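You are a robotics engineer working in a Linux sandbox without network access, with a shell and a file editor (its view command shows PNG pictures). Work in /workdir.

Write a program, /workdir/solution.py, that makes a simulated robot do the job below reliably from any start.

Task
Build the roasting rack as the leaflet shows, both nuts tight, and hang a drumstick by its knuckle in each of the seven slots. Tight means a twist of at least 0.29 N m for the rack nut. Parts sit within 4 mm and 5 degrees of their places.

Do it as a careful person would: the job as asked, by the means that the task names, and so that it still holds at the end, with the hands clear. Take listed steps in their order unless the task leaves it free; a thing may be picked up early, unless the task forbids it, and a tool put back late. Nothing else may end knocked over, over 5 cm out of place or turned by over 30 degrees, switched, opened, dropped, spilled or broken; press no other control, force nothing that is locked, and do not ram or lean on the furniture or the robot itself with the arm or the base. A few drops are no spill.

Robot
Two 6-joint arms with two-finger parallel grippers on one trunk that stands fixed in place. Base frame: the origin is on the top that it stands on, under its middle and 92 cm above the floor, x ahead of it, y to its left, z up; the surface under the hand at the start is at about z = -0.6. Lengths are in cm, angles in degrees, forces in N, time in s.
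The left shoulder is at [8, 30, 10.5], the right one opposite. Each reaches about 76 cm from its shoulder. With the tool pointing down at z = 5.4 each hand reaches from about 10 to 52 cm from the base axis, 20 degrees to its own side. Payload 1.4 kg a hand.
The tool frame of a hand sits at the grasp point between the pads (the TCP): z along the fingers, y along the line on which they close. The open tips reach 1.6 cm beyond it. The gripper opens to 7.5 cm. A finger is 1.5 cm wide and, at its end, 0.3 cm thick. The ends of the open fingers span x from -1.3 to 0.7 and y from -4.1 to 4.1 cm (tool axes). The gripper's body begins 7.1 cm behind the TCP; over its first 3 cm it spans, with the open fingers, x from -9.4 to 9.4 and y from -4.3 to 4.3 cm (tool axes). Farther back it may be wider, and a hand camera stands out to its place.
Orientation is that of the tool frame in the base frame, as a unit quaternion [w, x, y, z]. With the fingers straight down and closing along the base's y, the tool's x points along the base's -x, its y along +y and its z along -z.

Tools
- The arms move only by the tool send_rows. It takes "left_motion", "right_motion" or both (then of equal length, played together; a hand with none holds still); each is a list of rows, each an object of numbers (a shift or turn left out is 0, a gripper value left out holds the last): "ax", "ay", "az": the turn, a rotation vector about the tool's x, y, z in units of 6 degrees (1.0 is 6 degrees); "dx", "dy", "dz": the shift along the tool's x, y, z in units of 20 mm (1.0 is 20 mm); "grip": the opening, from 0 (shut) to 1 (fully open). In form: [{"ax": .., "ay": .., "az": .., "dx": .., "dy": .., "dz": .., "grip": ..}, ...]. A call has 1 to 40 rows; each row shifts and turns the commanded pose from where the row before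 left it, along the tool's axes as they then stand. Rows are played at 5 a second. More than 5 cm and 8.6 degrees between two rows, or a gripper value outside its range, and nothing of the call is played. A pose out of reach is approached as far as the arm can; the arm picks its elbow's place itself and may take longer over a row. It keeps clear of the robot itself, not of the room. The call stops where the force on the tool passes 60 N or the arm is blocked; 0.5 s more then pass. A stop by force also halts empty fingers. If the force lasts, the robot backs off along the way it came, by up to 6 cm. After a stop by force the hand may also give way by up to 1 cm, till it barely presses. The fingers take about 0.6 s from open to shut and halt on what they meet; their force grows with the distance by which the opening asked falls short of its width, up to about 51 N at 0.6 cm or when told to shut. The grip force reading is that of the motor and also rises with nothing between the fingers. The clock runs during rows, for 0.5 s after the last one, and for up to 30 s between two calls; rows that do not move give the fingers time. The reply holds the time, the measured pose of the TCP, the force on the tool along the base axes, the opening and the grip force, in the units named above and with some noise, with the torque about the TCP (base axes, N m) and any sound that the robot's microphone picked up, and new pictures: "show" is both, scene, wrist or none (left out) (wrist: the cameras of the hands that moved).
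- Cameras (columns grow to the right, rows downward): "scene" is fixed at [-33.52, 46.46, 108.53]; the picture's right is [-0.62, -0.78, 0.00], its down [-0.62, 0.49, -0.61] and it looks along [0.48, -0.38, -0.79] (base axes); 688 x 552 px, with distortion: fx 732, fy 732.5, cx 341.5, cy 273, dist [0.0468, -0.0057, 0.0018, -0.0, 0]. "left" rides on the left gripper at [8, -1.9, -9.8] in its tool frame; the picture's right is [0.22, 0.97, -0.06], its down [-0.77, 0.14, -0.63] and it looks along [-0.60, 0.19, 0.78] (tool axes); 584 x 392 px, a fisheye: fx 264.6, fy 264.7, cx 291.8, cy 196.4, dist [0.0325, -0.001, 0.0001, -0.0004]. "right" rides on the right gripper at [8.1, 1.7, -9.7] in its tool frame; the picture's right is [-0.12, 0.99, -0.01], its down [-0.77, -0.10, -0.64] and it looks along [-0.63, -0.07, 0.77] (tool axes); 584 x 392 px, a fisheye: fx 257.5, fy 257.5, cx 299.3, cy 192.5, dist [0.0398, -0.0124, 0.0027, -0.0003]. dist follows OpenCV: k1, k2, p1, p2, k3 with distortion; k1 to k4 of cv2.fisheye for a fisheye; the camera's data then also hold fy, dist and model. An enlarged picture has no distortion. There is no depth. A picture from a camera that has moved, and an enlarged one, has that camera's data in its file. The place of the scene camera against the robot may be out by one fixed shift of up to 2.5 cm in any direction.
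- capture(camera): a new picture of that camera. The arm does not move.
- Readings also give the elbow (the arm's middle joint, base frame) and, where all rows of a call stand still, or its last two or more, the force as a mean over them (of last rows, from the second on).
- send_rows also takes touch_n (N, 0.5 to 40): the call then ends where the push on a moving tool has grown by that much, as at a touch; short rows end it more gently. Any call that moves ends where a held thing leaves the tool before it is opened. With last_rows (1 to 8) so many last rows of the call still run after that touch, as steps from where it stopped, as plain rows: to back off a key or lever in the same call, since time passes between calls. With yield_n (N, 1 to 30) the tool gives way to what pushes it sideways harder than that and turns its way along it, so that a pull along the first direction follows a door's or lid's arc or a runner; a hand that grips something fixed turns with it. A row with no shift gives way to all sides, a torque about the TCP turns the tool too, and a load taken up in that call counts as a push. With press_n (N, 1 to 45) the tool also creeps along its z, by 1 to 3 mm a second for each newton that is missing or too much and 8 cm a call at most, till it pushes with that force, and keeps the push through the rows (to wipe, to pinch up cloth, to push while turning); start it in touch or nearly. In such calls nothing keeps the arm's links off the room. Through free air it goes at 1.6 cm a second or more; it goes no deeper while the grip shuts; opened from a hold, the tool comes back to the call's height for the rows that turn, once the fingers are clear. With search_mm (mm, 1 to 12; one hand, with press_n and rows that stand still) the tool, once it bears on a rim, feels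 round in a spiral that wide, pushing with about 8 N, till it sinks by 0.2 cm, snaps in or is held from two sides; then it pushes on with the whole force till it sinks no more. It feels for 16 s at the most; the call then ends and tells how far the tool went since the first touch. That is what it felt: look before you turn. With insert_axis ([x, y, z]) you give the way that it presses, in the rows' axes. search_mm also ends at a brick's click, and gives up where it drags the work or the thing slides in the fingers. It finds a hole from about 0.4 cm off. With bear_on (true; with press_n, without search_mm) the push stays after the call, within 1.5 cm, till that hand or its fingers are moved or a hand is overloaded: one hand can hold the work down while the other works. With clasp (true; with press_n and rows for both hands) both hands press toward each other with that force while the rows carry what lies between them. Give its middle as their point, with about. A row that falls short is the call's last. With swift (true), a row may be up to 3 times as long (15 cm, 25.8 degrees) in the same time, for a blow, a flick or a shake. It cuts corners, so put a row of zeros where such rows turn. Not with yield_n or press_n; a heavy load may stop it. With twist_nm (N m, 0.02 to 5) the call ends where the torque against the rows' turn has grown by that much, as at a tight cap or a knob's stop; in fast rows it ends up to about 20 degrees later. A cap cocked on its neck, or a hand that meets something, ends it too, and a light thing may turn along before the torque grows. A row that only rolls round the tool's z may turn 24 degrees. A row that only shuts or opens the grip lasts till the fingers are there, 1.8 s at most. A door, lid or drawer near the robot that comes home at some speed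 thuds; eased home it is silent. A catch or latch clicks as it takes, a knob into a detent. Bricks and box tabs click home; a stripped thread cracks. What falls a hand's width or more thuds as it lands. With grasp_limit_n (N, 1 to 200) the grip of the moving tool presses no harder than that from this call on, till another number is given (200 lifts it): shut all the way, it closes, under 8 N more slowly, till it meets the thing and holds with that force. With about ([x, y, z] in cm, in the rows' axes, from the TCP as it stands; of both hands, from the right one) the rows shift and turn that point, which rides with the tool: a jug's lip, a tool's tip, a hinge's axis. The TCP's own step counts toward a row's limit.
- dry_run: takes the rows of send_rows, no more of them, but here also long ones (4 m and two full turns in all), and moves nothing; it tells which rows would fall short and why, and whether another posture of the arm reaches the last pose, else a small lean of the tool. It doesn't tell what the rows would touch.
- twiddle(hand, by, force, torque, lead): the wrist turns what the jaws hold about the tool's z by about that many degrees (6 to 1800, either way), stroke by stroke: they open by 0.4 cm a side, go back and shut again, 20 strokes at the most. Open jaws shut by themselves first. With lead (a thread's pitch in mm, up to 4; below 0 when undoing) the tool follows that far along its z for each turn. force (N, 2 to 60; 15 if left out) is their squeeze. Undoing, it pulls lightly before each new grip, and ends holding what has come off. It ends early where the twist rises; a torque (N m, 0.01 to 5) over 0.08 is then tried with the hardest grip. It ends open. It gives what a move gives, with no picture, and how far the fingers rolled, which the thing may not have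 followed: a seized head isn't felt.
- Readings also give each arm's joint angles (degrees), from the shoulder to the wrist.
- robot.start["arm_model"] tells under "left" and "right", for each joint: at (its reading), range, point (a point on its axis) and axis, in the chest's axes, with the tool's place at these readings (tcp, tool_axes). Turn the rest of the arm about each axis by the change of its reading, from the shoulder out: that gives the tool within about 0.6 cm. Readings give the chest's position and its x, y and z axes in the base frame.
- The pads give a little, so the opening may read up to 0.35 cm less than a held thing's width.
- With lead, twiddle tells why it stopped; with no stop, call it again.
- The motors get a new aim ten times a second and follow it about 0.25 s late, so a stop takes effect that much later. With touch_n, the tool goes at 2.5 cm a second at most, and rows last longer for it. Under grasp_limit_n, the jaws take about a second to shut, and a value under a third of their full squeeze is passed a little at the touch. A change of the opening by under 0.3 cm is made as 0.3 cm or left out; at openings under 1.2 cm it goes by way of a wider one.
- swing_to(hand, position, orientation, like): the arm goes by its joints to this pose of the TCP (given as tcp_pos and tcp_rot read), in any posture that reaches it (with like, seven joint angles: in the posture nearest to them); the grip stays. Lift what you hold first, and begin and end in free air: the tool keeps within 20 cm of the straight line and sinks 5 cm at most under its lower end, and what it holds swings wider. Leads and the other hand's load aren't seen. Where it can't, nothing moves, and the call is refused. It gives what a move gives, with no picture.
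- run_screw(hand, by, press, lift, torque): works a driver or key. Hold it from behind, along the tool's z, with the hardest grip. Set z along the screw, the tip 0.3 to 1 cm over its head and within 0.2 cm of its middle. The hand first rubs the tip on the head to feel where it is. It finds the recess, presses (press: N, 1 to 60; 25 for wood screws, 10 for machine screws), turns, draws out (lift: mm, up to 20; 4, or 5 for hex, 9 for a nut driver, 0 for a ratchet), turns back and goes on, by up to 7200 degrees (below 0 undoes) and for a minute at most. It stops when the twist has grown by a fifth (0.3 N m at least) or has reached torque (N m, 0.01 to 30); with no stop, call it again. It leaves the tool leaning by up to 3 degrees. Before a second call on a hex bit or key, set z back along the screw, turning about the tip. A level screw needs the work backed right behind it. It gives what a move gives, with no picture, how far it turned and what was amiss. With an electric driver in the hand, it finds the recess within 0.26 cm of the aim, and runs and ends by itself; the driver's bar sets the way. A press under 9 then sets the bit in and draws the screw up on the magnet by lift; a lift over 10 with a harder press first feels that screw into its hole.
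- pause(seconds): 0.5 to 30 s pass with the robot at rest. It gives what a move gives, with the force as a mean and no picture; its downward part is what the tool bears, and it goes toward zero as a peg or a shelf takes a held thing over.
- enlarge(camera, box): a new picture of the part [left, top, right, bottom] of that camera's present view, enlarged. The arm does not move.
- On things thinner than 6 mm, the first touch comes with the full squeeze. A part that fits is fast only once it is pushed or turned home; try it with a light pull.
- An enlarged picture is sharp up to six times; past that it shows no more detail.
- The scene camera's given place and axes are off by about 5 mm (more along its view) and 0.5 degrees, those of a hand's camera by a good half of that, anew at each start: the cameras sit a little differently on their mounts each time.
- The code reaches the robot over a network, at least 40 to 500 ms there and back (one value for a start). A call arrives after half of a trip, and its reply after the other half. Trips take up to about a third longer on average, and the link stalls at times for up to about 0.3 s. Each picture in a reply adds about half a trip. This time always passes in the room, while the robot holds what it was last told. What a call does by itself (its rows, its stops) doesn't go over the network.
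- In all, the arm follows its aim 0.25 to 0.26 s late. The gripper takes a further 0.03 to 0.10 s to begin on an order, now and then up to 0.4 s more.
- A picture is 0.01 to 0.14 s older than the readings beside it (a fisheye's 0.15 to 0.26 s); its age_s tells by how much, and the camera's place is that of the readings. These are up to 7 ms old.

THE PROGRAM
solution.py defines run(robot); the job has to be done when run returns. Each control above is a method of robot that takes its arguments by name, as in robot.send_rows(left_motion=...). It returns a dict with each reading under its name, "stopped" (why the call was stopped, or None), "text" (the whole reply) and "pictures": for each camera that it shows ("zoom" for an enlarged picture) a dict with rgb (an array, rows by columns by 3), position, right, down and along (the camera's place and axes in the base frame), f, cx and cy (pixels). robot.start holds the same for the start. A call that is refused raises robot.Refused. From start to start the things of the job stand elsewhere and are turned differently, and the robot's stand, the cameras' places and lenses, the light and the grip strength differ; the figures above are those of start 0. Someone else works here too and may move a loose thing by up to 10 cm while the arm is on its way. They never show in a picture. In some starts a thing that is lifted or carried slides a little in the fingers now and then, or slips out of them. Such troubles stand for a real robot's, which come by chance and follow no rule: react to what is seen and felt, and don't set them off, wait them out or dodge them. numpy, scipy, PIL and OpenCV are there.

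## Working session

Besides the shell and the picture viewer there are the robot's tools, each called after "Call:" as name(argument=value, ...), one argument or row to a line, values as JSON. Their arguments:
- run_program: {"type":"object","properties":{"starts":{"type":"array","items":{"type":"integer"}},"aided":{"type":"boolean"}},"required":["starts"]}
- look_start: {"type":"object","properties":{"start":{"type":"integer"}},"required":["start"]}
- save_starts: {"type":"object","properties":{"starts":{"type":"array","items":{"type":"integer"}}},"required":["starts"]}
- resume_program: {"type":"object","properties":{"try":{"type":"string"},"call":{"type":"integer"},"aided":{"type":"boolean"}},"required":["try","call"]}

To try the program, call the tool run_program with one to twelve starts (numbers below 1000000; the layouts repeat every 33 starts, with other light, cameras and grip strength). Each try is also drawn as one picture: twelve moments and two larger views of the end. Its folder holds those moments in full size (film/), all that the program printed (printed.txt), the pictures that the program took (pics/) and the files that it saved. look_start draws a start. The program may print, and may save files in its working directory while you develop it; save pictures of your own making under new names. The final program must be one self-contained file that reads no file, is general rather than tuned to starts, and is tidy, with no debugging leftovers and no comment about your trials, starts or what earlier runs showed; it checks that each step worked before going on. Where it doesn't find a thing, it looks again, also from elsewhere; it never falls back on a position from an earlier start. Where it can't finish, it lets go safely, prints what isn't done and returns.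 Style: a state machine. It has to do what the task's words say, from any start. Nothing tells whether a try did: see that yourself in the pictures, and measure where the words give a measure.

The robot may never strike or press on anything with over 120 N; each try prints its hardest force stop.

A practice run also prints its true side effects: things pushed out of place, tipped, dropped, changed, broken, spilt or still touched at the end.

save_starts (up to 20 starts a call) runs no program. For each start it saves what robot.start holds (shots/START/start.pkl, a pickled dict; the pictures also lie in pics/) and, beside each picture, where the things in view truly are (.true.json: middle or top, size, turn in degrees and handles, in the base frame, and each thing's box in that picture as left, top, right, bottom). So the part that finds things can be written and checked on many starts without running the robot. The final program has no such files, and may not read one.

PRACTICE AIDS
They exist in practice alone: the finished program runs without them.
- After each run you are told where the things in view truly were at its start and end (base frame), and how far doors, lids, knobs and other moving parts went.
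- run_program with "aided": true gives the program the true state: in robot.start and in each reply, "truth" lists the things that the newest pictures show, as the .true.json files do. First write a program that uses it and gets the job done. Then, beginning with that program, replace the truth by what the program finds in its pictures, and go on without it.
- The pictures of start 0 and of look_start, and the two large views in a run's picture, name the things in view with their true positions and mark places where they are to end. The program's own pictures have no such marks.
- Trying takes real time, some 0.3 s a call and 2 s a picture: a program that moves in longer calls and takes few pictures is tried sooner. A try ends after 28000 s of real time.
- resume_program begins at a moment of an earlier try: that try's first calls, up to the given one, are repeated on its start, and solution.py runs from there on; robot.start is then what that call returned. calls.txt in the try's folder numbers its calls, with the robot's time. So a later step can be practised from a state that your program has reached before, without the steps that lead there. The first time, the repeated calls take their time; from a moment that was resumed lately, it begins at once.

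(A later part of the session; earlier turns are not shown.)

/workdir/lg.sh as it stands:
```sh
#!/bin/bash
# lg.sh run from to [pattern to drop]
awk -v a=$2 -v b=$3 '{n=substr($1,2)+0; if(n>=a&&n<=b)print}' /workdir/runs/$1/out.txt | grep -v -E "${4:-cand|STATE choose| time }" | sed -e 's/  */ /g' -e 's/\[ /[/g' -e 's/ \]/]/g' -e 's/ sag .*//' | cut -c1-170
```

```bash
cd /workdir && grep -n -E "stroke|fetch|TROUBLE" runs/024_start42/out.txt | cut -c1-120
```

```text
51:[57] fetch post [32.44  0.29  0.81] left 0.97 z [ 0.06 -0.34 -0.94]
69:[87] fetch post [ 36.25 -21.45   0.85] left 0.87 z [ 0.05 -0.77 -0.64]
88:[121] fetch rail [42.6  -9.58  2.32] right 0.88 z [ 0.52  0.03 -0.85]
105:[153] fetch nut [ 35.62 -14.11   0.82] right 1.20 z [-0.09  0.33 -0.94]
109:[162] stroke -220 -330 0.34
185:[439] TROUBLE fit_nut no hand can move the nut
189:[439] TROUBLE move_part there is no room for the nut
212:[450] fetch nut [38.79 -6.61  0.77] left 1.44 z [-0.12 -0.48 -0.87]
216:[462] stroke -250 -380 0.50
260:[538] TROUBLE fit_nut the nut is not where it was
291:[563] fetch nut [ 44.05 -63.75   0.42] right 1.31 z [ 0.19 -0.18 -0.97]
293:[567] TROUBLE fit_nut the nut is not where it was
333:[585] fetch nut [ 45.43 -64.35   0.33] right 1.25 z [ 0.13 -0.48 -0.87]
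337:[596] TROUBLE fit_nut the fingers have missed the nut
360:[604] TROUBLE fit_nut no hand can move the nut
364:[604] TROUBLE move_part no hand can move the nut
368:[604] TROUBLE move_part no hand can move the nut
408:[621] fetch nut [ 44.57 -63.34   0.54] right 1.39 z [ 0.14 -0.48 -0.87]
410:[625] TROUBLE fit_nut the nut is not where it was
433:[631] TROUBLE fit_nut no hand can move the nut
```

```bash
cd /workdir && ./lg.sh 024_start42 340 550 'cand|STATE choose| time ' | cut -c1-130; ./lg.sh 023_start4 520 640 'cand|STATE choose| time ' | cut -c1-130 | head -30
```

```text
[340] fit53 nut [22.74 -27.84 14.89] d [0.03 0.02 -0.04] [-0. 0. -0.] sup 0.82 0.45 74 LL
[347] wrench 6.72 [0. -0.01 -0.01 0.01 0.03] 0.08 2.65 [-2.9 -1.8 16.5]
[352] fit54 nut [22.72 -27.77 14.85] d [-0.02 0.07 -0.05] [-0. 0. -0.] sup 0.85 0.45 74 LL
[363] wrench 7.03 [-0.01 0.28 0.23 0.28 0.28 0.32 0.3 0.29 0.33] 0.08 2.58 [-1.1 -0.7 11.5]
[368] fit55 nut [23.65 -27.21 14.79] d [0.92 0.56 -0.09] [-0. 0. -0.] sup 0.78 0.40 74 LL
[379] wrench 7.33 [0.27 0.17 -0.02 0.26 0.32 0.12 0.1 0.11] 0.08 2.60 [-1.8 -0.5 14.8]
[384] fit56 nut [24.28 -26.32 14.79] d [0.63 0.9 -0.09] [0. -0. -0.] sup 0.81 0.41 74 LL
[392] wrench 7.64 [0.36 0.33 0.33 0.26 0.21] 0.08 2.65 [-3.1 -2.2 18.]
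[397] fit57 nut [24.58 -25.83 14.97] d [0.3 0.49 0.09] [-0. 0. -0.] sup 0.73 0.33 74 LL
[406] wrench 7.94 [0.46 0.33 0.28 0.2 0.12] 0.08 2.65 [-3.2 -2.6 20.1]
[409] STATE check
[422] fit58 rail [19.38 -15.44 14.87] d [-0.4 -0.09 -0.01] [-0.24 -0.02 -0.96] sup 0.13 0.08 860 LLLLLLLL
[422] STATE search
[432] STATE search
[439] adopt tray [26.81 -12.79 -0.] [-0. -0. 1.] 0.43 0.66
[439] STATE fit_nut
[439] TROUBLE fit_nut no hand can move the nut
[439] STATE recover
[439] STATE move_part
[439] TROUBLE move_part there is no room for the nut
[439] STATE recover
[439] STATE search
[450] adopt nut [38.79 -6.61 0.77] [-0. 0. 1.] 0.59 0.82
[450] STATE fit_nut
[450] fetch nut [38.79 -6.61 0.77] left 1.44 z [-0.12 -0.48 -0.87]
[454] fit59 nut [38.92 -6.2 0.76] d [0.14 0.41 -0.01] [0. 0. 0.] sup 0.76 0.42 38 -
[460] miss [-0.25 0.02 -0.14] [-1.9 0.9 0.8]
[461] open -0.07 25.10
[462] stroke -250 -380 0.50
[465] fit60 nut [29.07 -0.55 17.71] d [0.09 -0.01 0.07] [-0.01 1.22 0.01] sup 0.76 0.45 46 LL
[468] fit61 nut [28.75 -0.14 17.9] d [0.13 -0. 0.09] [-0.02 1.32 0.01] sup 0.87 0.52 46 LL
[468] fit62 rail [26.84 -12.88 14.83] d [0.1 -0.11 -0.03] [0.17 0.13 -0.34] sup 0.77 0.48 257 LLLL
[468] fit63 stud [28.84 -0.23 0.44] d [-0.08 0.12 -0.01] [-0. -0. -0.] sup 0.92 0.50 76 LL
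[469] fit64 nut [28.76 -0.14 17.9] d [0.13 -0. 0.09] [-0.01 1.15 0.01] sup 0.85 0.49 27 LL
[469] fit65 stud [28.81 -0.22 0.44] d [-0.03 0.01 -0.] [-0. -0. -0.] sup 1.00 0.51 38 L
[476] fit66 nut [28.86 -0.32 16.52] d [0.13 0.01 0.09] [0.02 1.34 -0.01] sup 0.78 0.49 46 LL
[476] above [0.08 -0.06 0.4]
[482] fit67 nut [28.74 -0.31 16.67] d [0.1 0. 0.08] [0.02 1.45 -0.01] sup 0.80 0.51 46 LL
[482] above [-0.03 -0.04 0.54]
[483] below [0.31 -0.19 0.09] [0.7 -2.2 4.5]
[484] circled [0.45 -0.06 0.04] [0.5 -1.9 3.8]
[485] circled [0.58 -0.1 0.04] [0.9 -2.1 2.5]
[486] circled [0.72 0. 0.02] [1.5 -2.6 4.3]
[487] circled [0.84 0.14 0.01] [0.7 -3.9 3.9]
[490] fit68 nut [29.02 -0.13 18.15] d [0.02 0.02 0.01] [0.09 5.43 -0.06] sup 0.71 0.39 42 LL
[490] fit69 stud [28.83 -0.16 0.44] d [0.02 0.06 0.] [-0. 0. 0.] sup 0.95 0.50 38 L
[493] fit70 nut [28.18 -0.34 16.71] d [0.39 -0.02 -0.4] [0.18 7.07 -0.13] sup 0.82 0.47 38 LL
[493] above [-0.62 -0.14 0.58]
[498] fit71 nut [29.36 -0.05 16.31] d [0.04 0. 0.04] [0.03 5.47 -0.02] sup 0.73 0.38 45 LL
[498] above [0.56 0.15 0.18]
[504] fit72 nut [28.89 -0.23 16.5] d [0.09 0.01 0.08] [0.04 5.83 -0.03] sup 0.72 0.39 43 LL
[504] above [0.09 -0.03 0.37]
[505] below [0.17 -0.12 -0.07] [1.8 -2.5 3.6]
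[506] circled [0.3 -0.11 -0.09] [0.4 -2.8 2.8]
[507] circled [0.56 -0.08 -0.06] [0.6 -3.2 3.9]
[508] circled [0.62 -0.02 -0.05] [0.5 -3.8 4.1]
[509] circled [0.73 0.12 -0.08] [-0.2 -2.5 3.2]
[512] fit73 nut [28.9 -0.24 18.29] d [-0.02 0.03 -0.01] [0.04 6.13 -0.03] sup 0.74 0.37 42 LL
[512] fit74 stud [28.86 -0.15 0.44] d [0.03 0. 0.] [-0. -0. -0.] sup 0.89 0.46 38 L
[517] fit75 nut [28.84 -0.24 16.43] d [0.02 0.01 0.02] [0.15 5.81 -0.1] sup 0.70 0.35 47 LL
[517] above [0.02 -0.03 0.3]
[518] below [0.15 -0.23 0.01] [1.1 -2.9 4.7]
[519] circled [0.31 -0.1 0.] [0.6 -2.9 3.4]
[520] circled [0.49 -0.09 -0.02] [1.2 -4.2 3.]
[521] circled [0.5 -0.12 -0.02] [0.7 -2.9 3.6]
[522] circled [0.71 0.18 -0.02] [0.9 -2.7 2.9]
[525] fit76 nut [28.44 -0.25 18.45] d [0.24 -0.01 -0.44] [0.06 8.9 -0.04] sup 0.82 0.50 38 LL
[525] fit77 stud [28.86 -0.14 0.44] d [0. 0.01 0.] [-0. -0. -0.] sup 1.00 0.46 38 L
[532] fit78 nut [28.77 -0.25 16.46] d [0.21 -0.01 -0.37] [0.11 8.99 -0.08] sup 0.74 0.44 39 LL
[532] above [-0.06 -0.06 0.33]
[533] below [0.11 -0.11 -0.45] [0.2 -3.1 1.8]
[538] fit79 nut [28.1 0.02 15.26] d [-0.73 0.22 -0.22] [0. -0. 0.] sup 0.43 0.23 74 LL
[538] TROUBLE fit_nut the nut is not where it was
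[538] STATE recover
[539] STATE check
[522] wrench -372.20 [0.01 0.02 0.06 0.15 0.12 0.26 0.29 0.23 0.15 -0.05] 0.05 2.39 [-1.4 1.6 10.3] [-0.38 -0.19 -1.43]
[527] fit56 nut [26.36 8.16 13.73] d [-0.05 0.33 -0.34] [0. -0. 0.] sup 0.88 0.49 59 LL
[527] gap -0.18 [26.36 8.16 13.73]
[538] wrench -276.00 [0.37 0.39 0.34 0.3 0.18] 0.05 2.44 [-2.5 1. 13.8] [-1.04 -0.08 -1.92]
[543] fit57 nut [26.76 8.03 13.76] d [0.4 -0.13 0.03] [-0. 0. 0.] sup 0.88 0.48 76 LL
[543] gap -0.16 [26.76 8.03 13.76]
[552] wrench -301.20 [0.29 0.36 0.06 0.11 0.09] 0.05 2.39 [-2.2 2.9 16.6] [-1.02 0.01 -2.39]
[557] fit58 nut [26.94 8.1 13.76] d [0.18 0.08 0.] [-0. 0. 0.] sup 0.87 0.49 76 LL
[557] gap -0.15 [26.94 8.1 13.76]
[573] wrench -349.90 [0.04 0.19 0.16 0.24 0.18 0.23 0.23 0.28 0.23 0.27 0.31 0.29 0.26 0.32] 0.05 2.39 [-3.7 3.3 17.4] [-0.89 -0.2
[578] fit59 nut [26.53 8.17 13.72] d [-0.41 0.06 -0.04] [0. -0. 0.] sup 0.92 0.54 73 LL
[578] gap -0.19 [26.53 8.17 13.72]
[587] wrench -295.60 [0.31 0.26 0.14 0.08 0.18] 0.05 2.39 [-1.4 1.2 15.7] [-1.23 -0. -2.32]
[588] TROUBLE fit_nut the nut does not get tight
[588] STATE recover
[590] STATE fit_nut
[590] stroke -240 -380 0.26
[596] fit60 nut [27.08 8.12 13.85] d [0.55 -0.05 0.13] [0. 0. 0.] sup 0.68 0.29 74 LL
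[596] gap -0.07 [27.08 8.12 13.85]
[603] wrench -274.90 [0.16 0.48 0.49] 0.00 2.42 [-1. -1.8 11.2] [-0.61 -0.1 -1.47]
[607] fit61 nut [27.04 8.08 13.81] d [-0.04 -0.04 -0.04] [0. 0. -0.] sup 0.83 0.46 76 LL
[607] gap -0.11 [27.04 8.08 13.81]
[608] STATE hang_drumstick
[608] fetch drumstick [43.63 15.28 2.06] left 1.17 z [-0. 0. -1.]
[612] fit62 drumstick [43.63 15.34 2.1] d [-0.01 0.06 0.04] [-0.05 0. 0.16] sup 0.80 0.44 71 L
[615] miss [0.02 -0.02 0.04] [-2.8 1.6 -0.5]
[616] open 0.06
[619] held 2.10 axis [0.01 -0.02 1.] [0.07 -0.02 0.91] at [-16.66 16.28 -0.22]
[622] held 2.11 axis [-0.21 0.03 0.98] [0.08 -0.01 0.93] at [-0.53 -7.19 0.98]
[622] fit63 rail [25.45 -3.65 13.91] d [-0.02 0.02 -0.] [0.12 -0.1 0.56] sup 0.81 0.47 107 LL
```

```bash
cd /workdir && wc -l src/*.py
```

```text
   191 src/arm.py
   314 src/cam.py
    21 src/cam0.py
    45 src/dv.py
    36 src/e1.py
    27 src/e10.py
    54 src/e11.py
    18 src/e12.py
    54 src/e13.py
    23 src/e14.py
    43 src/e2.py
    34 src/e3.py
    41 src/e4.py
    29 src/e5.py
    26 src/e6.py
    31 src/e7.py
    11 src/e8.py
    37 src/e9.py
   110 src/find.py
   188 src/fit.py
   730 src/job.py
   129 src/kin.py
   168 src/plan.py
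    19 src/rec.py
   198 src/room.py
  2577 total
```

```bash
cd /workdir && sed -n 1,520p src/job.py
```

```text
# ----------------------------------------------------------------- handling
SQUEEZE, EMPTY = {"post": 200, "rail": 200, "nut": 25, "drumstick": 2}, 0.5
RAIL_TOP, STUD_TOP = SOCKET_FLOOR + POST_SHOULDER + RAIL_THICKNESS, SOCKET_FLOOR + POST_LENGTH
# How far a part may be from where it is thought to be: as it lies, in the fingers, and in the rack.
LYING = {"post": (0.25, 0.25, 0.02, 0.1, 0.1, 8), "rail": (0.25, 0.25, 0.03, 0.1, 0.1, 1), "nut": (0.25, 0.25, 0.02, 0, 0, 0),
         "drumstick": (0.25, 0.25, 0.05, 0.5, 0.5, 3)}
HELD = {"post": (0.06, 0.04, 0.06, 0.3, 0.7, 0.3), "rail": (0.1, 0.05, 0.1, 0.5, 2, 0.5), "nut": (0.08, 0.05, 0.08, 0.5, 2, 0.5),
        "drumstick": (0.15, 0.05, 0.15, 2, 7, 2), "knuckle": (0.06, 0.03, 0.06, 0.5, 1, 0.5)}
BUILT = {"tray": (0.2, 0.2, 0.01, 0, 0, 0.7), "post": (0.15, 0.15, 0.1, 0.5, 0.5, 1), "rail": (0.25, 0.25, 0.02, 0.4, 0.4, 1),
         "nut": (0.15, 0.15, 0.06, 0, 0, 0), "drumstick": (0.2, 0.2, 0.03, 1, 1, 0)}


class Lost(Trouble):
    def __init__(self, part):
        super().__init__(f"the {part.kind} is not where it was")
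        self.part = part


class Awkward(Trouble):
    """A part lies so that no hand can do the next step with it."""


class Hands:
    """Looking at, taking and setting down parts."""

    def __init__(self, robot):
        self.calibration = Calibration(robot.start)
        self.arms = [Arm(robot, hand, self.calibration) for hand in SIDE]
        self.room = Room(self.arms)
        self.tray = self.rail = self.scale = None
        self.missing = []

    def holder(self):
        return next((arm for arm in self.arms if arm.load), None)

    def park(self, arm):
        if norm(arm.rest - arm.aim) > 1:
            arm.sweep(self.room.route(arm, arm.rest))

    def travel(self, arm, q):
        self.park(self.room.other(arm))
        arm.sweep(self.room.route(arm, q))

    def go_to(self, arm, target):
        self.travel(arm, arm.nearest(target[None])[0])

    def inspect(self, points, side, reach, margin):
        """A wide and an enlarged picture of some points, from about that side, by the hand that can take them best."""
        target = np.reshape(points, (-1, 3)).mean(0)
        choices = [c for arm in self.arms for c in self.room.viewpoints(arm, target, side, reach)]
        if not choices:
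            return []
        _, arm, q = min(choices, key=lambda c: c[0])
        self.travel(arm, q)
        return [arm.glance(), arm.look(points, margin)]

    def move_rack(self, change):
        for part in self.room.parts:
            if part.seat is not None:
                part.T = change @ part.T

    def track(self, part, views, spread, centre=None, outline=None):
        """Find a part anew near its place; with the tray or the fitted rail, the whole rack goes along."""
        frame = pose(p=part.corners().mean(0) if centre is None else centre)
        if part is self.rail:
            covers = [p.corners() for p in self.room.fitted("nut") + self.room.fitted("drumstick")]
            views = [view.without(covers) for view in views]
        fit = refit(OUTLINES[outline] if outline else part.outline(), views, part.T, part.scale, frame, spread)
        if fit.support < 0.6:
            raise Lost(part)
        if part.seat == 0:
            level = [pose(turn(Z, heading(T[:3, 0])), T[:3, 3] * (1, 1, 0)) for T in (fit.T, part.T)]
            self.move_rack(level[0] @ inv(level[1]))
        part.T = fit.T

    def grips(self, arm, part):
        """Whether the fingers stand as far apart as the part is wide; a drumstick's shank has no one width."""
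        by_shank = part.kind == "drumstick" and norm(apply(arm.grasped, KNUCKLE_MIDDLE * Z) - 0.7 * Z) > 1.8
        return arm.opening > EMPTY if by_shank else -0.35 < arm.opening - WIDTHS[part.kind] * self.scale < 0.3

    def check_hold(self, arm, views, outline=None):
        """Find the hand's load anew in its pictures, and rule out what it hides there; tells whether it shows well."""
        part, tool, outline = arm.load, arm.tool(), outline or arm.load.kind
        frame = tool @ pose(p=0.7 * Z)
        if outline == "drumstick":
            swings = frame @ pose(turn(Y, range(-66, 67, 22))) @ inv(frame) @ dangle(tool, arm.grasped)
            fits = [Fit(OUTLINES[outline], views, T, self.scale, frame, HELD[outline]) for T in swings]
            fit = max(fits, key=lambda f: (f.merit - 0.2) * f.pieces)
            show(fit, fit.guess)
        else:
            guess = tool @ (arm.hold if outline == "knuckle" else arm.grasped)
            fit = refit(OUTLINES[outline], views, guess, self.scale, frame, HELD[outline], (5, 1, 5, 1, 5, 1))
        clear = fit.support > 0.45
        if not (self.grips(arm, part) and (clear or part.kind == "drumstick")):
            raise Trouble(f"the {part.kind} is not in the fingers as it should be")
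        if clear or outline == "drumstick":
            arm.hold = inv(tool) @ fit.T
        part.T = tool @ arm.hold
        for view in views:
            view.hide(part.corners())
        return clear

    def seize(self, plan):
        """Look at the part from close by and take hold of it; the pads centre it and draw it square."""
        arm, part, spread = plan.arm, plan.part, LYING[plan.part.kind]
        P('fetch', part.kind, part.T[:3, 3], arm.hand, float(plan.merit), 'z', (part.T @ plan.grasp)[:3, 2])
        arm.grip(SPANS[part.kind] * self.scale)
        self.go_to(arm, before(part, part.T @ plan.grasp))
        expected = part.points()
        self.track(part, [arm.look(part.corners(), 3)], spread)
        if norm(part.points() - expected).max() > 1.2:
            raise Trouble(f"the {part.kind} has moved")
        if part.kind == "rail":
            arm.slide(shifted(part.T @ plan.grasp, 1.7 * Z))
            self.track(part, [arm.glance()], spread)
            arm.creep(shifted(part.T @ plan.grasp, 1.7 * Z))
        elif norm(part.points() - expected).max() > 0.4:
            arm.slide(before(part, part.T @ plan.grasp))
        arm.slide(part.T @ plan.grasp, 0.7)
        arm.creep(part.T @ plan.grasp)
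        P('miss', (inv(part.T @ plan.grasp) @ arm.tool())[:3, 3], arm.force, 'sag', arm.sag)
        arm.grip(0, SQUEEZE[part.kind])
        for _ in range(3):
            if part.kind == "drumstick" and arm.grip_force > 4.5:
                P('again', arm.grip_force)
                arm.grip(arm.opening + 0.8, 6)
                arm.grip(0, SQUEEZE[part.kind])
        P('open', arm.opening - WIDTHS[part.kind] * self.scale, arm.grip_force)
        off = inv(arm.tool()) @ part.T @ plan.grasp
        arm.hold = arm.grasped = pose(turn(turn_of(off) * Y), off[:3, 3] * (1, 0, 1)) @ inv(plan.grasp)
        if not self.grips(arm, part):
            raise Trouble(f"the fingers have missed the {part.kind}")
        arm.load, arm.lift, part.home = part, arm.tool()[None], part.T if part.home is None else part.home

    def fetch(self, plan):
        """Take a part and lift it; a drumstick is raised about its thick end."""
        self.seize(plan)
        arm, part, rises = plan.arm, plan.part, np.outer(np.arange(0, 4.3, 0.6), Z)
        if part.kind == "drumstick":
            arc = np.linspace(min(math.asin(max(part.T[2, 2], 0)), 1.0), 1.05, 11)
            radius = norm(apply(arm.hold, -8.4 * self.scale * Z) - 0.7 * Z)
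            rises = radius * (np.outer(np.cos(arc), unit(part.T[:3, 2] * (1, 1, 0))) + np.outer(np.sin(arc), Z))
            rises = np.vstack([rises, rises[-1] + np.outer(np.arange(1, 6), Z * self.scale)]) - rises[0]
        arm.lift = shifted(arm.tool(), rises)
        arm.follow(arm.lift[1:], give=60)

    def let_go(self, arm):
        """Take the push off, open the fingers and draw back."""
        part, gently = arm.load, arm.load.kind == "drumstick"
        arm.send([arm.q])
        part.T = arm.tool() @ arm.hold
        arm.grip((3.6 if gently else SPANS[part.kind]) * self.scale, 5 if gently else 200)
        arm.load = None
        arm.slide(before(part, arm.tool()), 0.7, give=40)

    def put_back(self, arm):
        part = arm.load
        self.go_to(arm, arm.lift[-1])
        arm.follow(arm.lift[::-1], give=60)
        self.let_go(arm)
        self.lose(part)

    def lose(self, part):
        if part in self.room.parts:
            self.room.parts.remove(part)
            self.missing.append(part)
            part.seat, part.turns, part.twists = 0 if part is self.tray else None, 0, []

    def enter(self, arm, sight, points, press):
        """Press the load on a rim and feel round till it sinks; sight() looks and gives the pose in which they meet."""
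        def aim(height):
            return shifted(rim_pose, height * Z) @ inv(arm.hold)

        def misses():
            return apply(arm.tool() @ arm.hold, points) - apply(rim_pose, points)

        for _ in range(4):
            rim_pose = sight()
            arm.slide(aim(0.6), 0.4)
            for _ in range(3):
                arm.creep(aim(0.4), apply(arm.hold, points), 0.06)
                rim_pose = sight()
                P('above', misses().ravel(), 'sag', arm.sag)
                if norm(misses()[:, :2]).max() < 0.1:
                    break
            arm.slide(aim(-press), 0.2)
            P('below', misses().ravel(), arm.force)
            for radius in (0.25, 0.4, 0.55, 0.7):
                if misses()[:, 2].max() > -0.55 * press:
                    arm.circle(aim(-press), radius)
                    P('circled', misses().ravel(), arm.force)
            if misses()[:, 2].max() < -0.55 * press:
                return
            arm.grasped = shifted(arm.grasped, -max(misses()[:, 2].min() + 0.1, 0) * arm.tool()[2, :3])
            arm.slide(aim(2), 0.5, give=40)
        raise Trouble(f"the {arm.load.kind} does not go in")


# ------------------------------------------------------------------ the job
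# Angles of the right arm from which its camera looks over the counter; the left arm mirrors them.
SURVEY = np.array([(3, -8, 82, 84, 0, 0), (22, -12, 84, 86, -25, 60), (8, -5, 79, 86, 20, -100), (20, -12, 88, 76, 0, 20),
                   (30, 0, 74, 86, -25, 110), (38, 5, 69, 86, 25, -50), (48, 15, 59, 76, -10, 30), (55, -5, 83, 82, -30, -20),
                   (50, 12, 62, 86, 10, -112), (65, 12, 64, 86, -25, 85)], float)
COUNTS = {"rail": 1, "drumstick": 7, "post": 2, "nut": 2}
SINKING_PER_TURN, FREE_TURNS = 0.085, 4.5
MOST_TROUBLES, MOST_SEARCHES = 30, 6


class Job(Hands):
    """The state machine: each state is a method that returns the name of the next one."""

    def __init__(self, robot):
        super().__init__(robot)
        self.mirages, self.troubles = [], []
        self.part, self.checked, self.searches, self.refusal = None, False, 0, robot.Refused

    def run(self):
        state = "rise"
        while state:
            P('STATE', state); self.state = state; checkpoint(state, self)
            try:
                state = getattr(self, state)()
            except (Trouble, self.refusal) as trouble:
                print(f"{state}: {trouble}")
                P('TROUBLE', state, trouble)
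                self.troubles.append(trouble)
                state = "recover" if len(self.troubles) < MOST_TROUBLES else "finish"

    # Finding the parts
    def rise(self):
        """Lift the hands to where their cameras can look over the counter."""
        shares = np.arange(1, 11) / 10
        self.arms[0].grip(1.1)
        for arm in self.arms:
            T = arm.tool()
            pitches = turn(unit(np.cross(T[:3, 3] - foot(arm.hand), Z)), 35 * shares)
            arm.send(arm.nearest(pose(pitches @ T[:3, :3], T[:3, 3] + np.outer(shares, Z) * (25 - T[2, 3]))))
            arm.grip(1.1)
            arm.sweep([self.outlooks(arm)[0]])
        return "survey"

    @staticmethod
    def outlooks(arm):
        return SURVEY * np.where([1, 0, 0, 0, 1, 1], -SIDE[arm.hand], 1)

    def scan(self):
        views = []
        for arm in self.arms[::-1]:
            for q in self.outlooks(arm) + self.room.random.normal(0, 3 * min(self.searches, 2), SURVEY.shape) * (1, 0, 0, 0, 0, 0):
                arm.sweep([q])
                views.append(arm.picture(*WIDE))
            arm.sweep([self.outlooks(arm)[0]])
        return views

    def survey(self):
        """Calibrate the arms on the counter, and find the parts and the tall things around them."""
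        views = self.calibration.learn(self.scan())
        self.views = views
        tray = max(find_tray(views), key=lambda f: f.merit, default=None)
        if tray is None or tray.support < 0.7:
            self.searches += 1
            return "survey" if self.searches < 3 else "finish"
        self.scale, self.tray = tray.scale, Part("tray", tray.T, tray.scale)
        self.tray.seat = 0
        self.room.parts.append(self.tray)
        self.missing = [Part(kind, self.tray.at(0, 14, 0), self.scale) for kind, count in COUNTS.items() for _ in range(count)]
        self.rail = self.missing[0]
        for arm in self.arms:
            arm.rest[0] = SIDE[arm.hand] * np.clip(1.5 * (SIDE[arm.hand] * tray.T[1, 3] - 6), 0, 40)
        self.adopt(views, "rail")
        self.adopt(views, "drumstick")
        self.room.chart(views)
        self.room.fence()
        views += self.look_round(self.tray.at(0, 14, 6)[:3, 3], 32)
        self.adopt(views, "post")
        self.adopt(views, "nut")
        return "choose"

    def look_round(self, centre, reach):
        sides = turn(Z, self.room.random.uniform(0, 120) + np.arange(3) * 120) @ (0.6, 0, 1)
        return [view for side in sides for view in self.inspect(centre, side, reach, 17)]

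    def adopt(self, views, kind, fallen=False):
        """Give the missing parts of a kind the best of the free places at which the views show one."""
        def credit(fit):
            return fit.merit - 0.1 * sum(norm(fit.T[:3, 3] - place) < 1.5 for place in self.mirages)

        wanted = [p for p in self.missing if p.kind == kind]
        if kind == "tray":
            fits = [f for f in find_tray(views) if abs(f.scale / self.scale - 1) < 0.015 and norm((f.T - self.tray.T)[:3, 3]) < 12]
        else:
            fits = find(views, kind, self.scale, COUNTS[kind] + 5, fallen)
        for fit in sorted(fits, key=credit, reverse=True):
            P('cand', kind, fit.T[:3, 3], fit.T[:3, 2], float(fit.merit), fit.support)
            if wanted and fit.support > 0.55 and credit(fit) > 0.25 and (kind == "tray" or self.room.overlap(wanted[0], fit.T) < 0.45):
                part = wanted.pop(0)
                if kind == "tray":
                    self.move_rack(fit.T @ inv(part.T))
                part.T = fit.T
                self.missing.remove(part)
                self.room.parts.append(part)
                P('adopt', kind, fit.T[:3, 3], fit.T[:3, 2], float(fit.merit), fit.support)
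        self.room.fence()

    def search(self):
        """Look for a missing part: where it was last, then at ever other places round the tray."""
        part, self.searches = self.missing[0], self.searches + 1
        if self.searches > MOST_SEARCHES:
            return "finish"
        places = [self.tray.at(*spot, 0) for spot in ((22, 6), (-22, 6), (0, 14), (0, -8))]
        places = [part.T, *sorted(places, key=lambda T: norm((T - part.T)[:2, 3])), part.T]
        self.adopt(self.look_round(places[self.searches - 1][:3, 3] * (1, 1, 0) + 3 * Z, 32), part.kind, True)
        if part not in self.missing:
            self.searches = 0
        return "choose"

    def choose(self):
        """The leaflet's next step."""
        if self.missing:
            return "search"
        if self.room.loose("post"):
            return "stand_post"
        if self.room.loose("rail"):
            return "lay_rail"
        if not all(nut.tight() for nut in self.room.all("nut")):
            return "fit_nut"
        if self.room.loose("drumstick"):
            return "hang_drumstick"
        if not self.checked:
            return "check"
        return "reseat_drumstick" if self.askew() else "finish"

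    def candidates(self, kind):
        """The arms and parts among which to choose: just the one that is held, if there is one."""
        if self.holder() and self.holder().load.kind != kind:
            self.put_back(self.holder())
        if self.holder():
            return [(self.holder(), self.holder().load)]
        return [(arm, part) for arm in self.arms for part in self.room.loose(kind)]

    def free_seats(self, kind, seats):
        return [seat for seat in seats if seat not in [p.seat for p in self.room.all(kind)]]

    def take(self, plans):
        """Settle on the best of these plans and get its part into the hand, unless it is in the rack."""
        plan = max(plans, key=lambda p: p.merit)
        self.part, self.checked = plan.part, False
        if plan.merit < HOPELESS:
            self.mirages.append(plan.part.T[:3, 3])
            raise Awkward(f"no hand can move the {plan.part.kind}")
        if not plan.arm.load and plan.part.seat is None:
            self.fetch(plan)
        return plan.arm, plan.part, plan.goal

    def shift(self, part, stops, worth=0.0):
        """Carry a loose part to one of these poses, from which it can be taken better."""
        arm, _, stop = self.take(plan_carry(self.room, arm, part, stops, 4, worth=worth) for arm in self.arms)
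        part.shifts += 1
        P('shift', stops[stop][:3, 3], stops[stop][:3, 2])
        if part.kind == "drumstick":
            arm.lift = stops[stop] @ inv(arm.lift[0] @ arm.hold) @ arm.lift
            self.put_back(arm)
            return
        self.go_to(arm, shifted(stops[stop], 4 * Z) @ inv(arm.hold))
        self.check_hold(arm, [arm.glance()])
        arm.slide(shifted(stops[stop], -0.3 * Z) @ inv(arm.hold), 0.5)
        self.let_go(arm)
        if part is self.rail:
            self.track(part, [arm.glance()], (0.25, 0.25, 0.1, 1, 1, 1))
        else:
            self.lose(part)

    def turn_round(self, part, stops, goals, merit):
        """Shift a part to a stop from which its goals can be reached with more than this merit; tells whether there is one."""
        stops = self.room.vacant(part, stops, [self.tray] * (part is self.rail))
        onward = np.array([max(plan_carry(self.room, arm, part, goals, 4, T).merit for arm in self.arms) for T in stops])
        better = onward > max(merit + 0.2, HOPELESS)
        stops, worth = stops[better], np.minimum(onward[better], 0.5) - 0.03 * norm((stops[better] - self.tray.T)[:, :2, 3])
        if not len(stops) or max(plan_carry(self.room, arm, part, stops, 4).merit for arm in self.arms) < max(merit, HOPELESS):
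            return False
        self.shift(part, stops, worth)
        return True

    def move_part(self):
        """Carry an awkward nut or drumstick to where one of its kind was taken from; a nut gets a quarter turn toward upright."""
        part = self.part
        stops = np.array([p.home for p in self.room.all(part.kind) if p.home is not None] + [part.T])
        if part.kind == "nut":
            stops = spun(part, turn(Y, 90 * (part.T[2, 2] < -0.5)), [*stops[:-1, :3, 3], footing(part)])
        stops = self.room.vacant(part, stops)
        if not len(stops):
            raise Trouble(f"there is no room for the {part.kind}")
        self.shift(part, stops, np.minimum(norm(stops[:, :3, 3] - part.T[:3, 3]) / 5, 1))
        return "choose"

    # Building the rack
    def stand_post(self):
        tray, depth = self.tray, SOCKET_TOP - SOCKET_FLOOR
        xs, yaws = combinations(self.free_seats("post", (-SOCKET_X, SOCKET_X)), range(0, 360, 90))
        seats = pose(turn(Z, yaws), (np.outer(xs, X) + SOCKET_FLOOR * Z) * self.scale)
        plan = max((plan_carry(self.room, arm, post, tray.T @ seats, 5) for arm, post in self.candidates("post")), key=lambda p: p.merit)
        if plan.merit < -0.3 and not self.holder() and plan.part.shifts < 4:
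            stops = spun(plan.part, plan.part.T[:3, :3], [footing(plan.part), tray.at(0, 0, TRAY_FLOOR)[:3, 3]])
            if self.turn_round(plan.part, stops, tray.T @ seats, plan.merit):
                return "choose"
        arm, post, seat = self.take([plan])

        def over_floor(height):
            return shifted(tray.T @ seats[seat], height * self.scale * Z)

        def short():
            return (arm.tool() @ arm.hold - over_floor(0))[2, 3]

        def sight():
            mouth = over_floor(depth)[:3, 3]
            views = [arm.glance(), arm.look([mouth, (arm.tool() @ arm.hold)[:3, 3]], 2.5)]
            self.check_hold(arm, views)
            self.track(tray, views, BUILT["tray"], mouth)
            return over_floor(depth)

        self.go_to(arm, over_floor(depth + 2.5) @ inv(arm.hold))
        self.enter(arm, sight, [(0, 0, 0)], 1.1)
        arm.slide(over_floor(-1.1) @ inv(arm.hold), 0.4)
        if short() > 0.3:
            arm.circle(over_floor(short() - 1.3) @ inv(arm.hold), 0.3)
            arm.slide(over_floor(-1.1) @ inv(arm.hold), 0.4)
        P('home', (inv(over_floor(0)) @ arm.tool() @ arm.hold)[:3, 3], arm.force)
        left = short()
        if left > depth / 2:
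            raise Trouble("the post does not go home")
        post.seat = xs[seat]
        self.let_go(arm)
        post.T = over_floor(0)
        self.track(post, [arm.look(post.points())], BUILT["post"], post.T[:3, 3])
        return "check" if left > 0.35 else "choose"

    def lay_rail(self):
        """Lay the rail on the studs with its four slots to the front, if need be by way of a rest across the tray."""
        tray, holes = self.tray, np.outer((-SOCKET_X, SOCKET_X), X * self.scale)
        goals = tray.at(0, 0, RAIL_TOP)[None]
        plan = max((plan_carry(self.room, arm, rail, goals, 3.5) for arm, rail in self.candidates("rail")), key=lambda p: p.merit)
        P('rail merit', float(plan.merit))
        if plan.merit < 0.1 and not self.holder() and self.rail.shifts < 4:
            yaw, x, along = combinations([*range(45, 136, 15), *range(-135, -44, 15)], (-3, 0, 3), (-3, 0, 3))
            stops = tray.at(0, 0, TRAY_RIM + RAIL_THICKNESS) @ pose(turn(Z, yaw), np.outer(x, X)) @ pose(p=np.outer(along, X))
            if self.turn_round(self.rail, stops, goals, plan.merit):
                return "choose"
        arm, rail, _ = self.take([plan])

        def sight():
            views = [arm.glance(), arm.look(apply(arm.tool() @ arm.hold, holes), 3)]
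            self.check_hold(arm, views)
            self.track(tray, views, BUILT["tray"], outline="frame")
            return tray.at(0, 0, STUD_TOP + RAIL_THICKNESS)

        self.go_to(arm, tray.at(0, 0, STUD_TOP + 2.3) @ inv(arm.hold))
        self.enter(arm, sight, holes, 0.9)
        arm.slide(tray.at(0, 0, RAIL_TOP - 0.5) @ inv(arm.hold), 0.3)
        P('home', (apply(arm.tool() @ arm.hold, holes) - apply(tray.at(0, 0, RAIL_TOP), holes)).ravel(), arm.force)
        self.let_go(arm)
        rail.T = tray.at(0, 0, RAIL_TOP)
        self.track(rail, [arm.look(rail.points())], (0.2, 0.2, 0.1, 1, 1, 1))
        P('rail', (inv(tray.T) @ rail.T)[:3, 3] / self.scale, turn_of(inv(tray.T) @ rail.T))
        if norm(apply(rail.T, holes) - apply(tray.at(0, 0, RAIL_TOP), holes)).max() > 0.7:
            raise Trouble("the rail is not on both studs")
        rail.seat, rail.T = 0, tray.at(0, 0, RAIL_TOP)
        return "choose"

    def fit_nut(self):
        loose = self.candidates("nut")
        begun = [(arm, nut) for arm in self.arms for nut in self.room.fitted("nut") if not nut.tight()]
        x = begun[0][1].seat if begun else self.free_seats("nut", (SOCKET_X, -SOCKET_X))[0]
        arm, nut, (grasp, high, low) = self.take(plan_nut(self.room, arm, nut, self.rail.at(x, 0, 0), lean)
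                                                 for arm, nut in begun or loose for lean in range(5, 36, 5))
        P('stroke', high, low, grasp[0, 2])
        high, low = heading(self.rail.T[:3, 0]) + (high, low)
        if arm.load:
            self.start_nut(arm, next(p for p in self.room.all("post") if p.seat == x), high, low)
        else:
            arm.grip(SPANS["nut"] * self.scale)
            self.go_to(arm, before(nut, self.round_nut(nut, low) @ grasp))
            self.track(nut, [arm.glance(), arm.look(nut.points(), 3)], BUILT["nut"])
            arm.slide(self.round_nut(nut, low) @ grasp, 0.7)
        self.screw(arm, nut, grasp, high, low)
        arm.grip(SPANS["nut"] * self.scale)
        arm.slide(before(nut, arm.tool()), give=40)
        return "check"

    def start_nut(self, arm, post, high, low):
        """Measure the stud from two sides, set the nut on it and give it a first turn."""
        nut, views = arm.load, []
        arm.hold = arm.grasped = arm.grasped @ pose(turn(Z, heading(inv(arm.grasped)[:3, 1]) - 90))

        def on_stud(yaw, height=0.0):
            return pose(turn(Z, yaw), post.at(0, 0, POST_LENGTH)[:3, 3] + height * Z)

        def look():
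            views.extend([arm.glance(), arm.look(on_stud(0, 1.2)[:3, 3], 3.2)])
            self.check_hold(arm, views[-2:])

        def sight():
            look()
            if nut.T[2, 3] > on_stud(0, 1.2)[2, 3]:
                self.track(post, views[-1:], (0.15, 0.15, 0.01, 0, 0, 0), outline="stud")
            return on_stud(high)

        for yaw in (max(high - 90, low), high):
            self.go_to(arm, on_stud(yaw, 1.9) @ inv(arm.hold))
            look()
        self.track(self.rail, views, BUILT["rail"], on_stud(0)[:3, 3])
        post.T = self.rail.at(post.seat, 0, SOCKET_FLOOR - RAIL_TOP)
        self.track(post, views[1::2], (0.12, 0.12, 0.05, 0, 0, 0), outline="stud")
        self.enter(arm, sight, [(0, 0, 0)], 0.8)
        arm.follow(on_stud(np.linspace(high, low, 20), -0.9) @ inv(arm.hold))
        nut.seat, nut.T, nut.turns, arm.load = post.seat, on_stud(0, -0.6), (high - low) / 360, None

    def round_nut(self, nut, yaw, press=0.0):
        """Frames on a fitted nut's axis, a little above the rail."""
```

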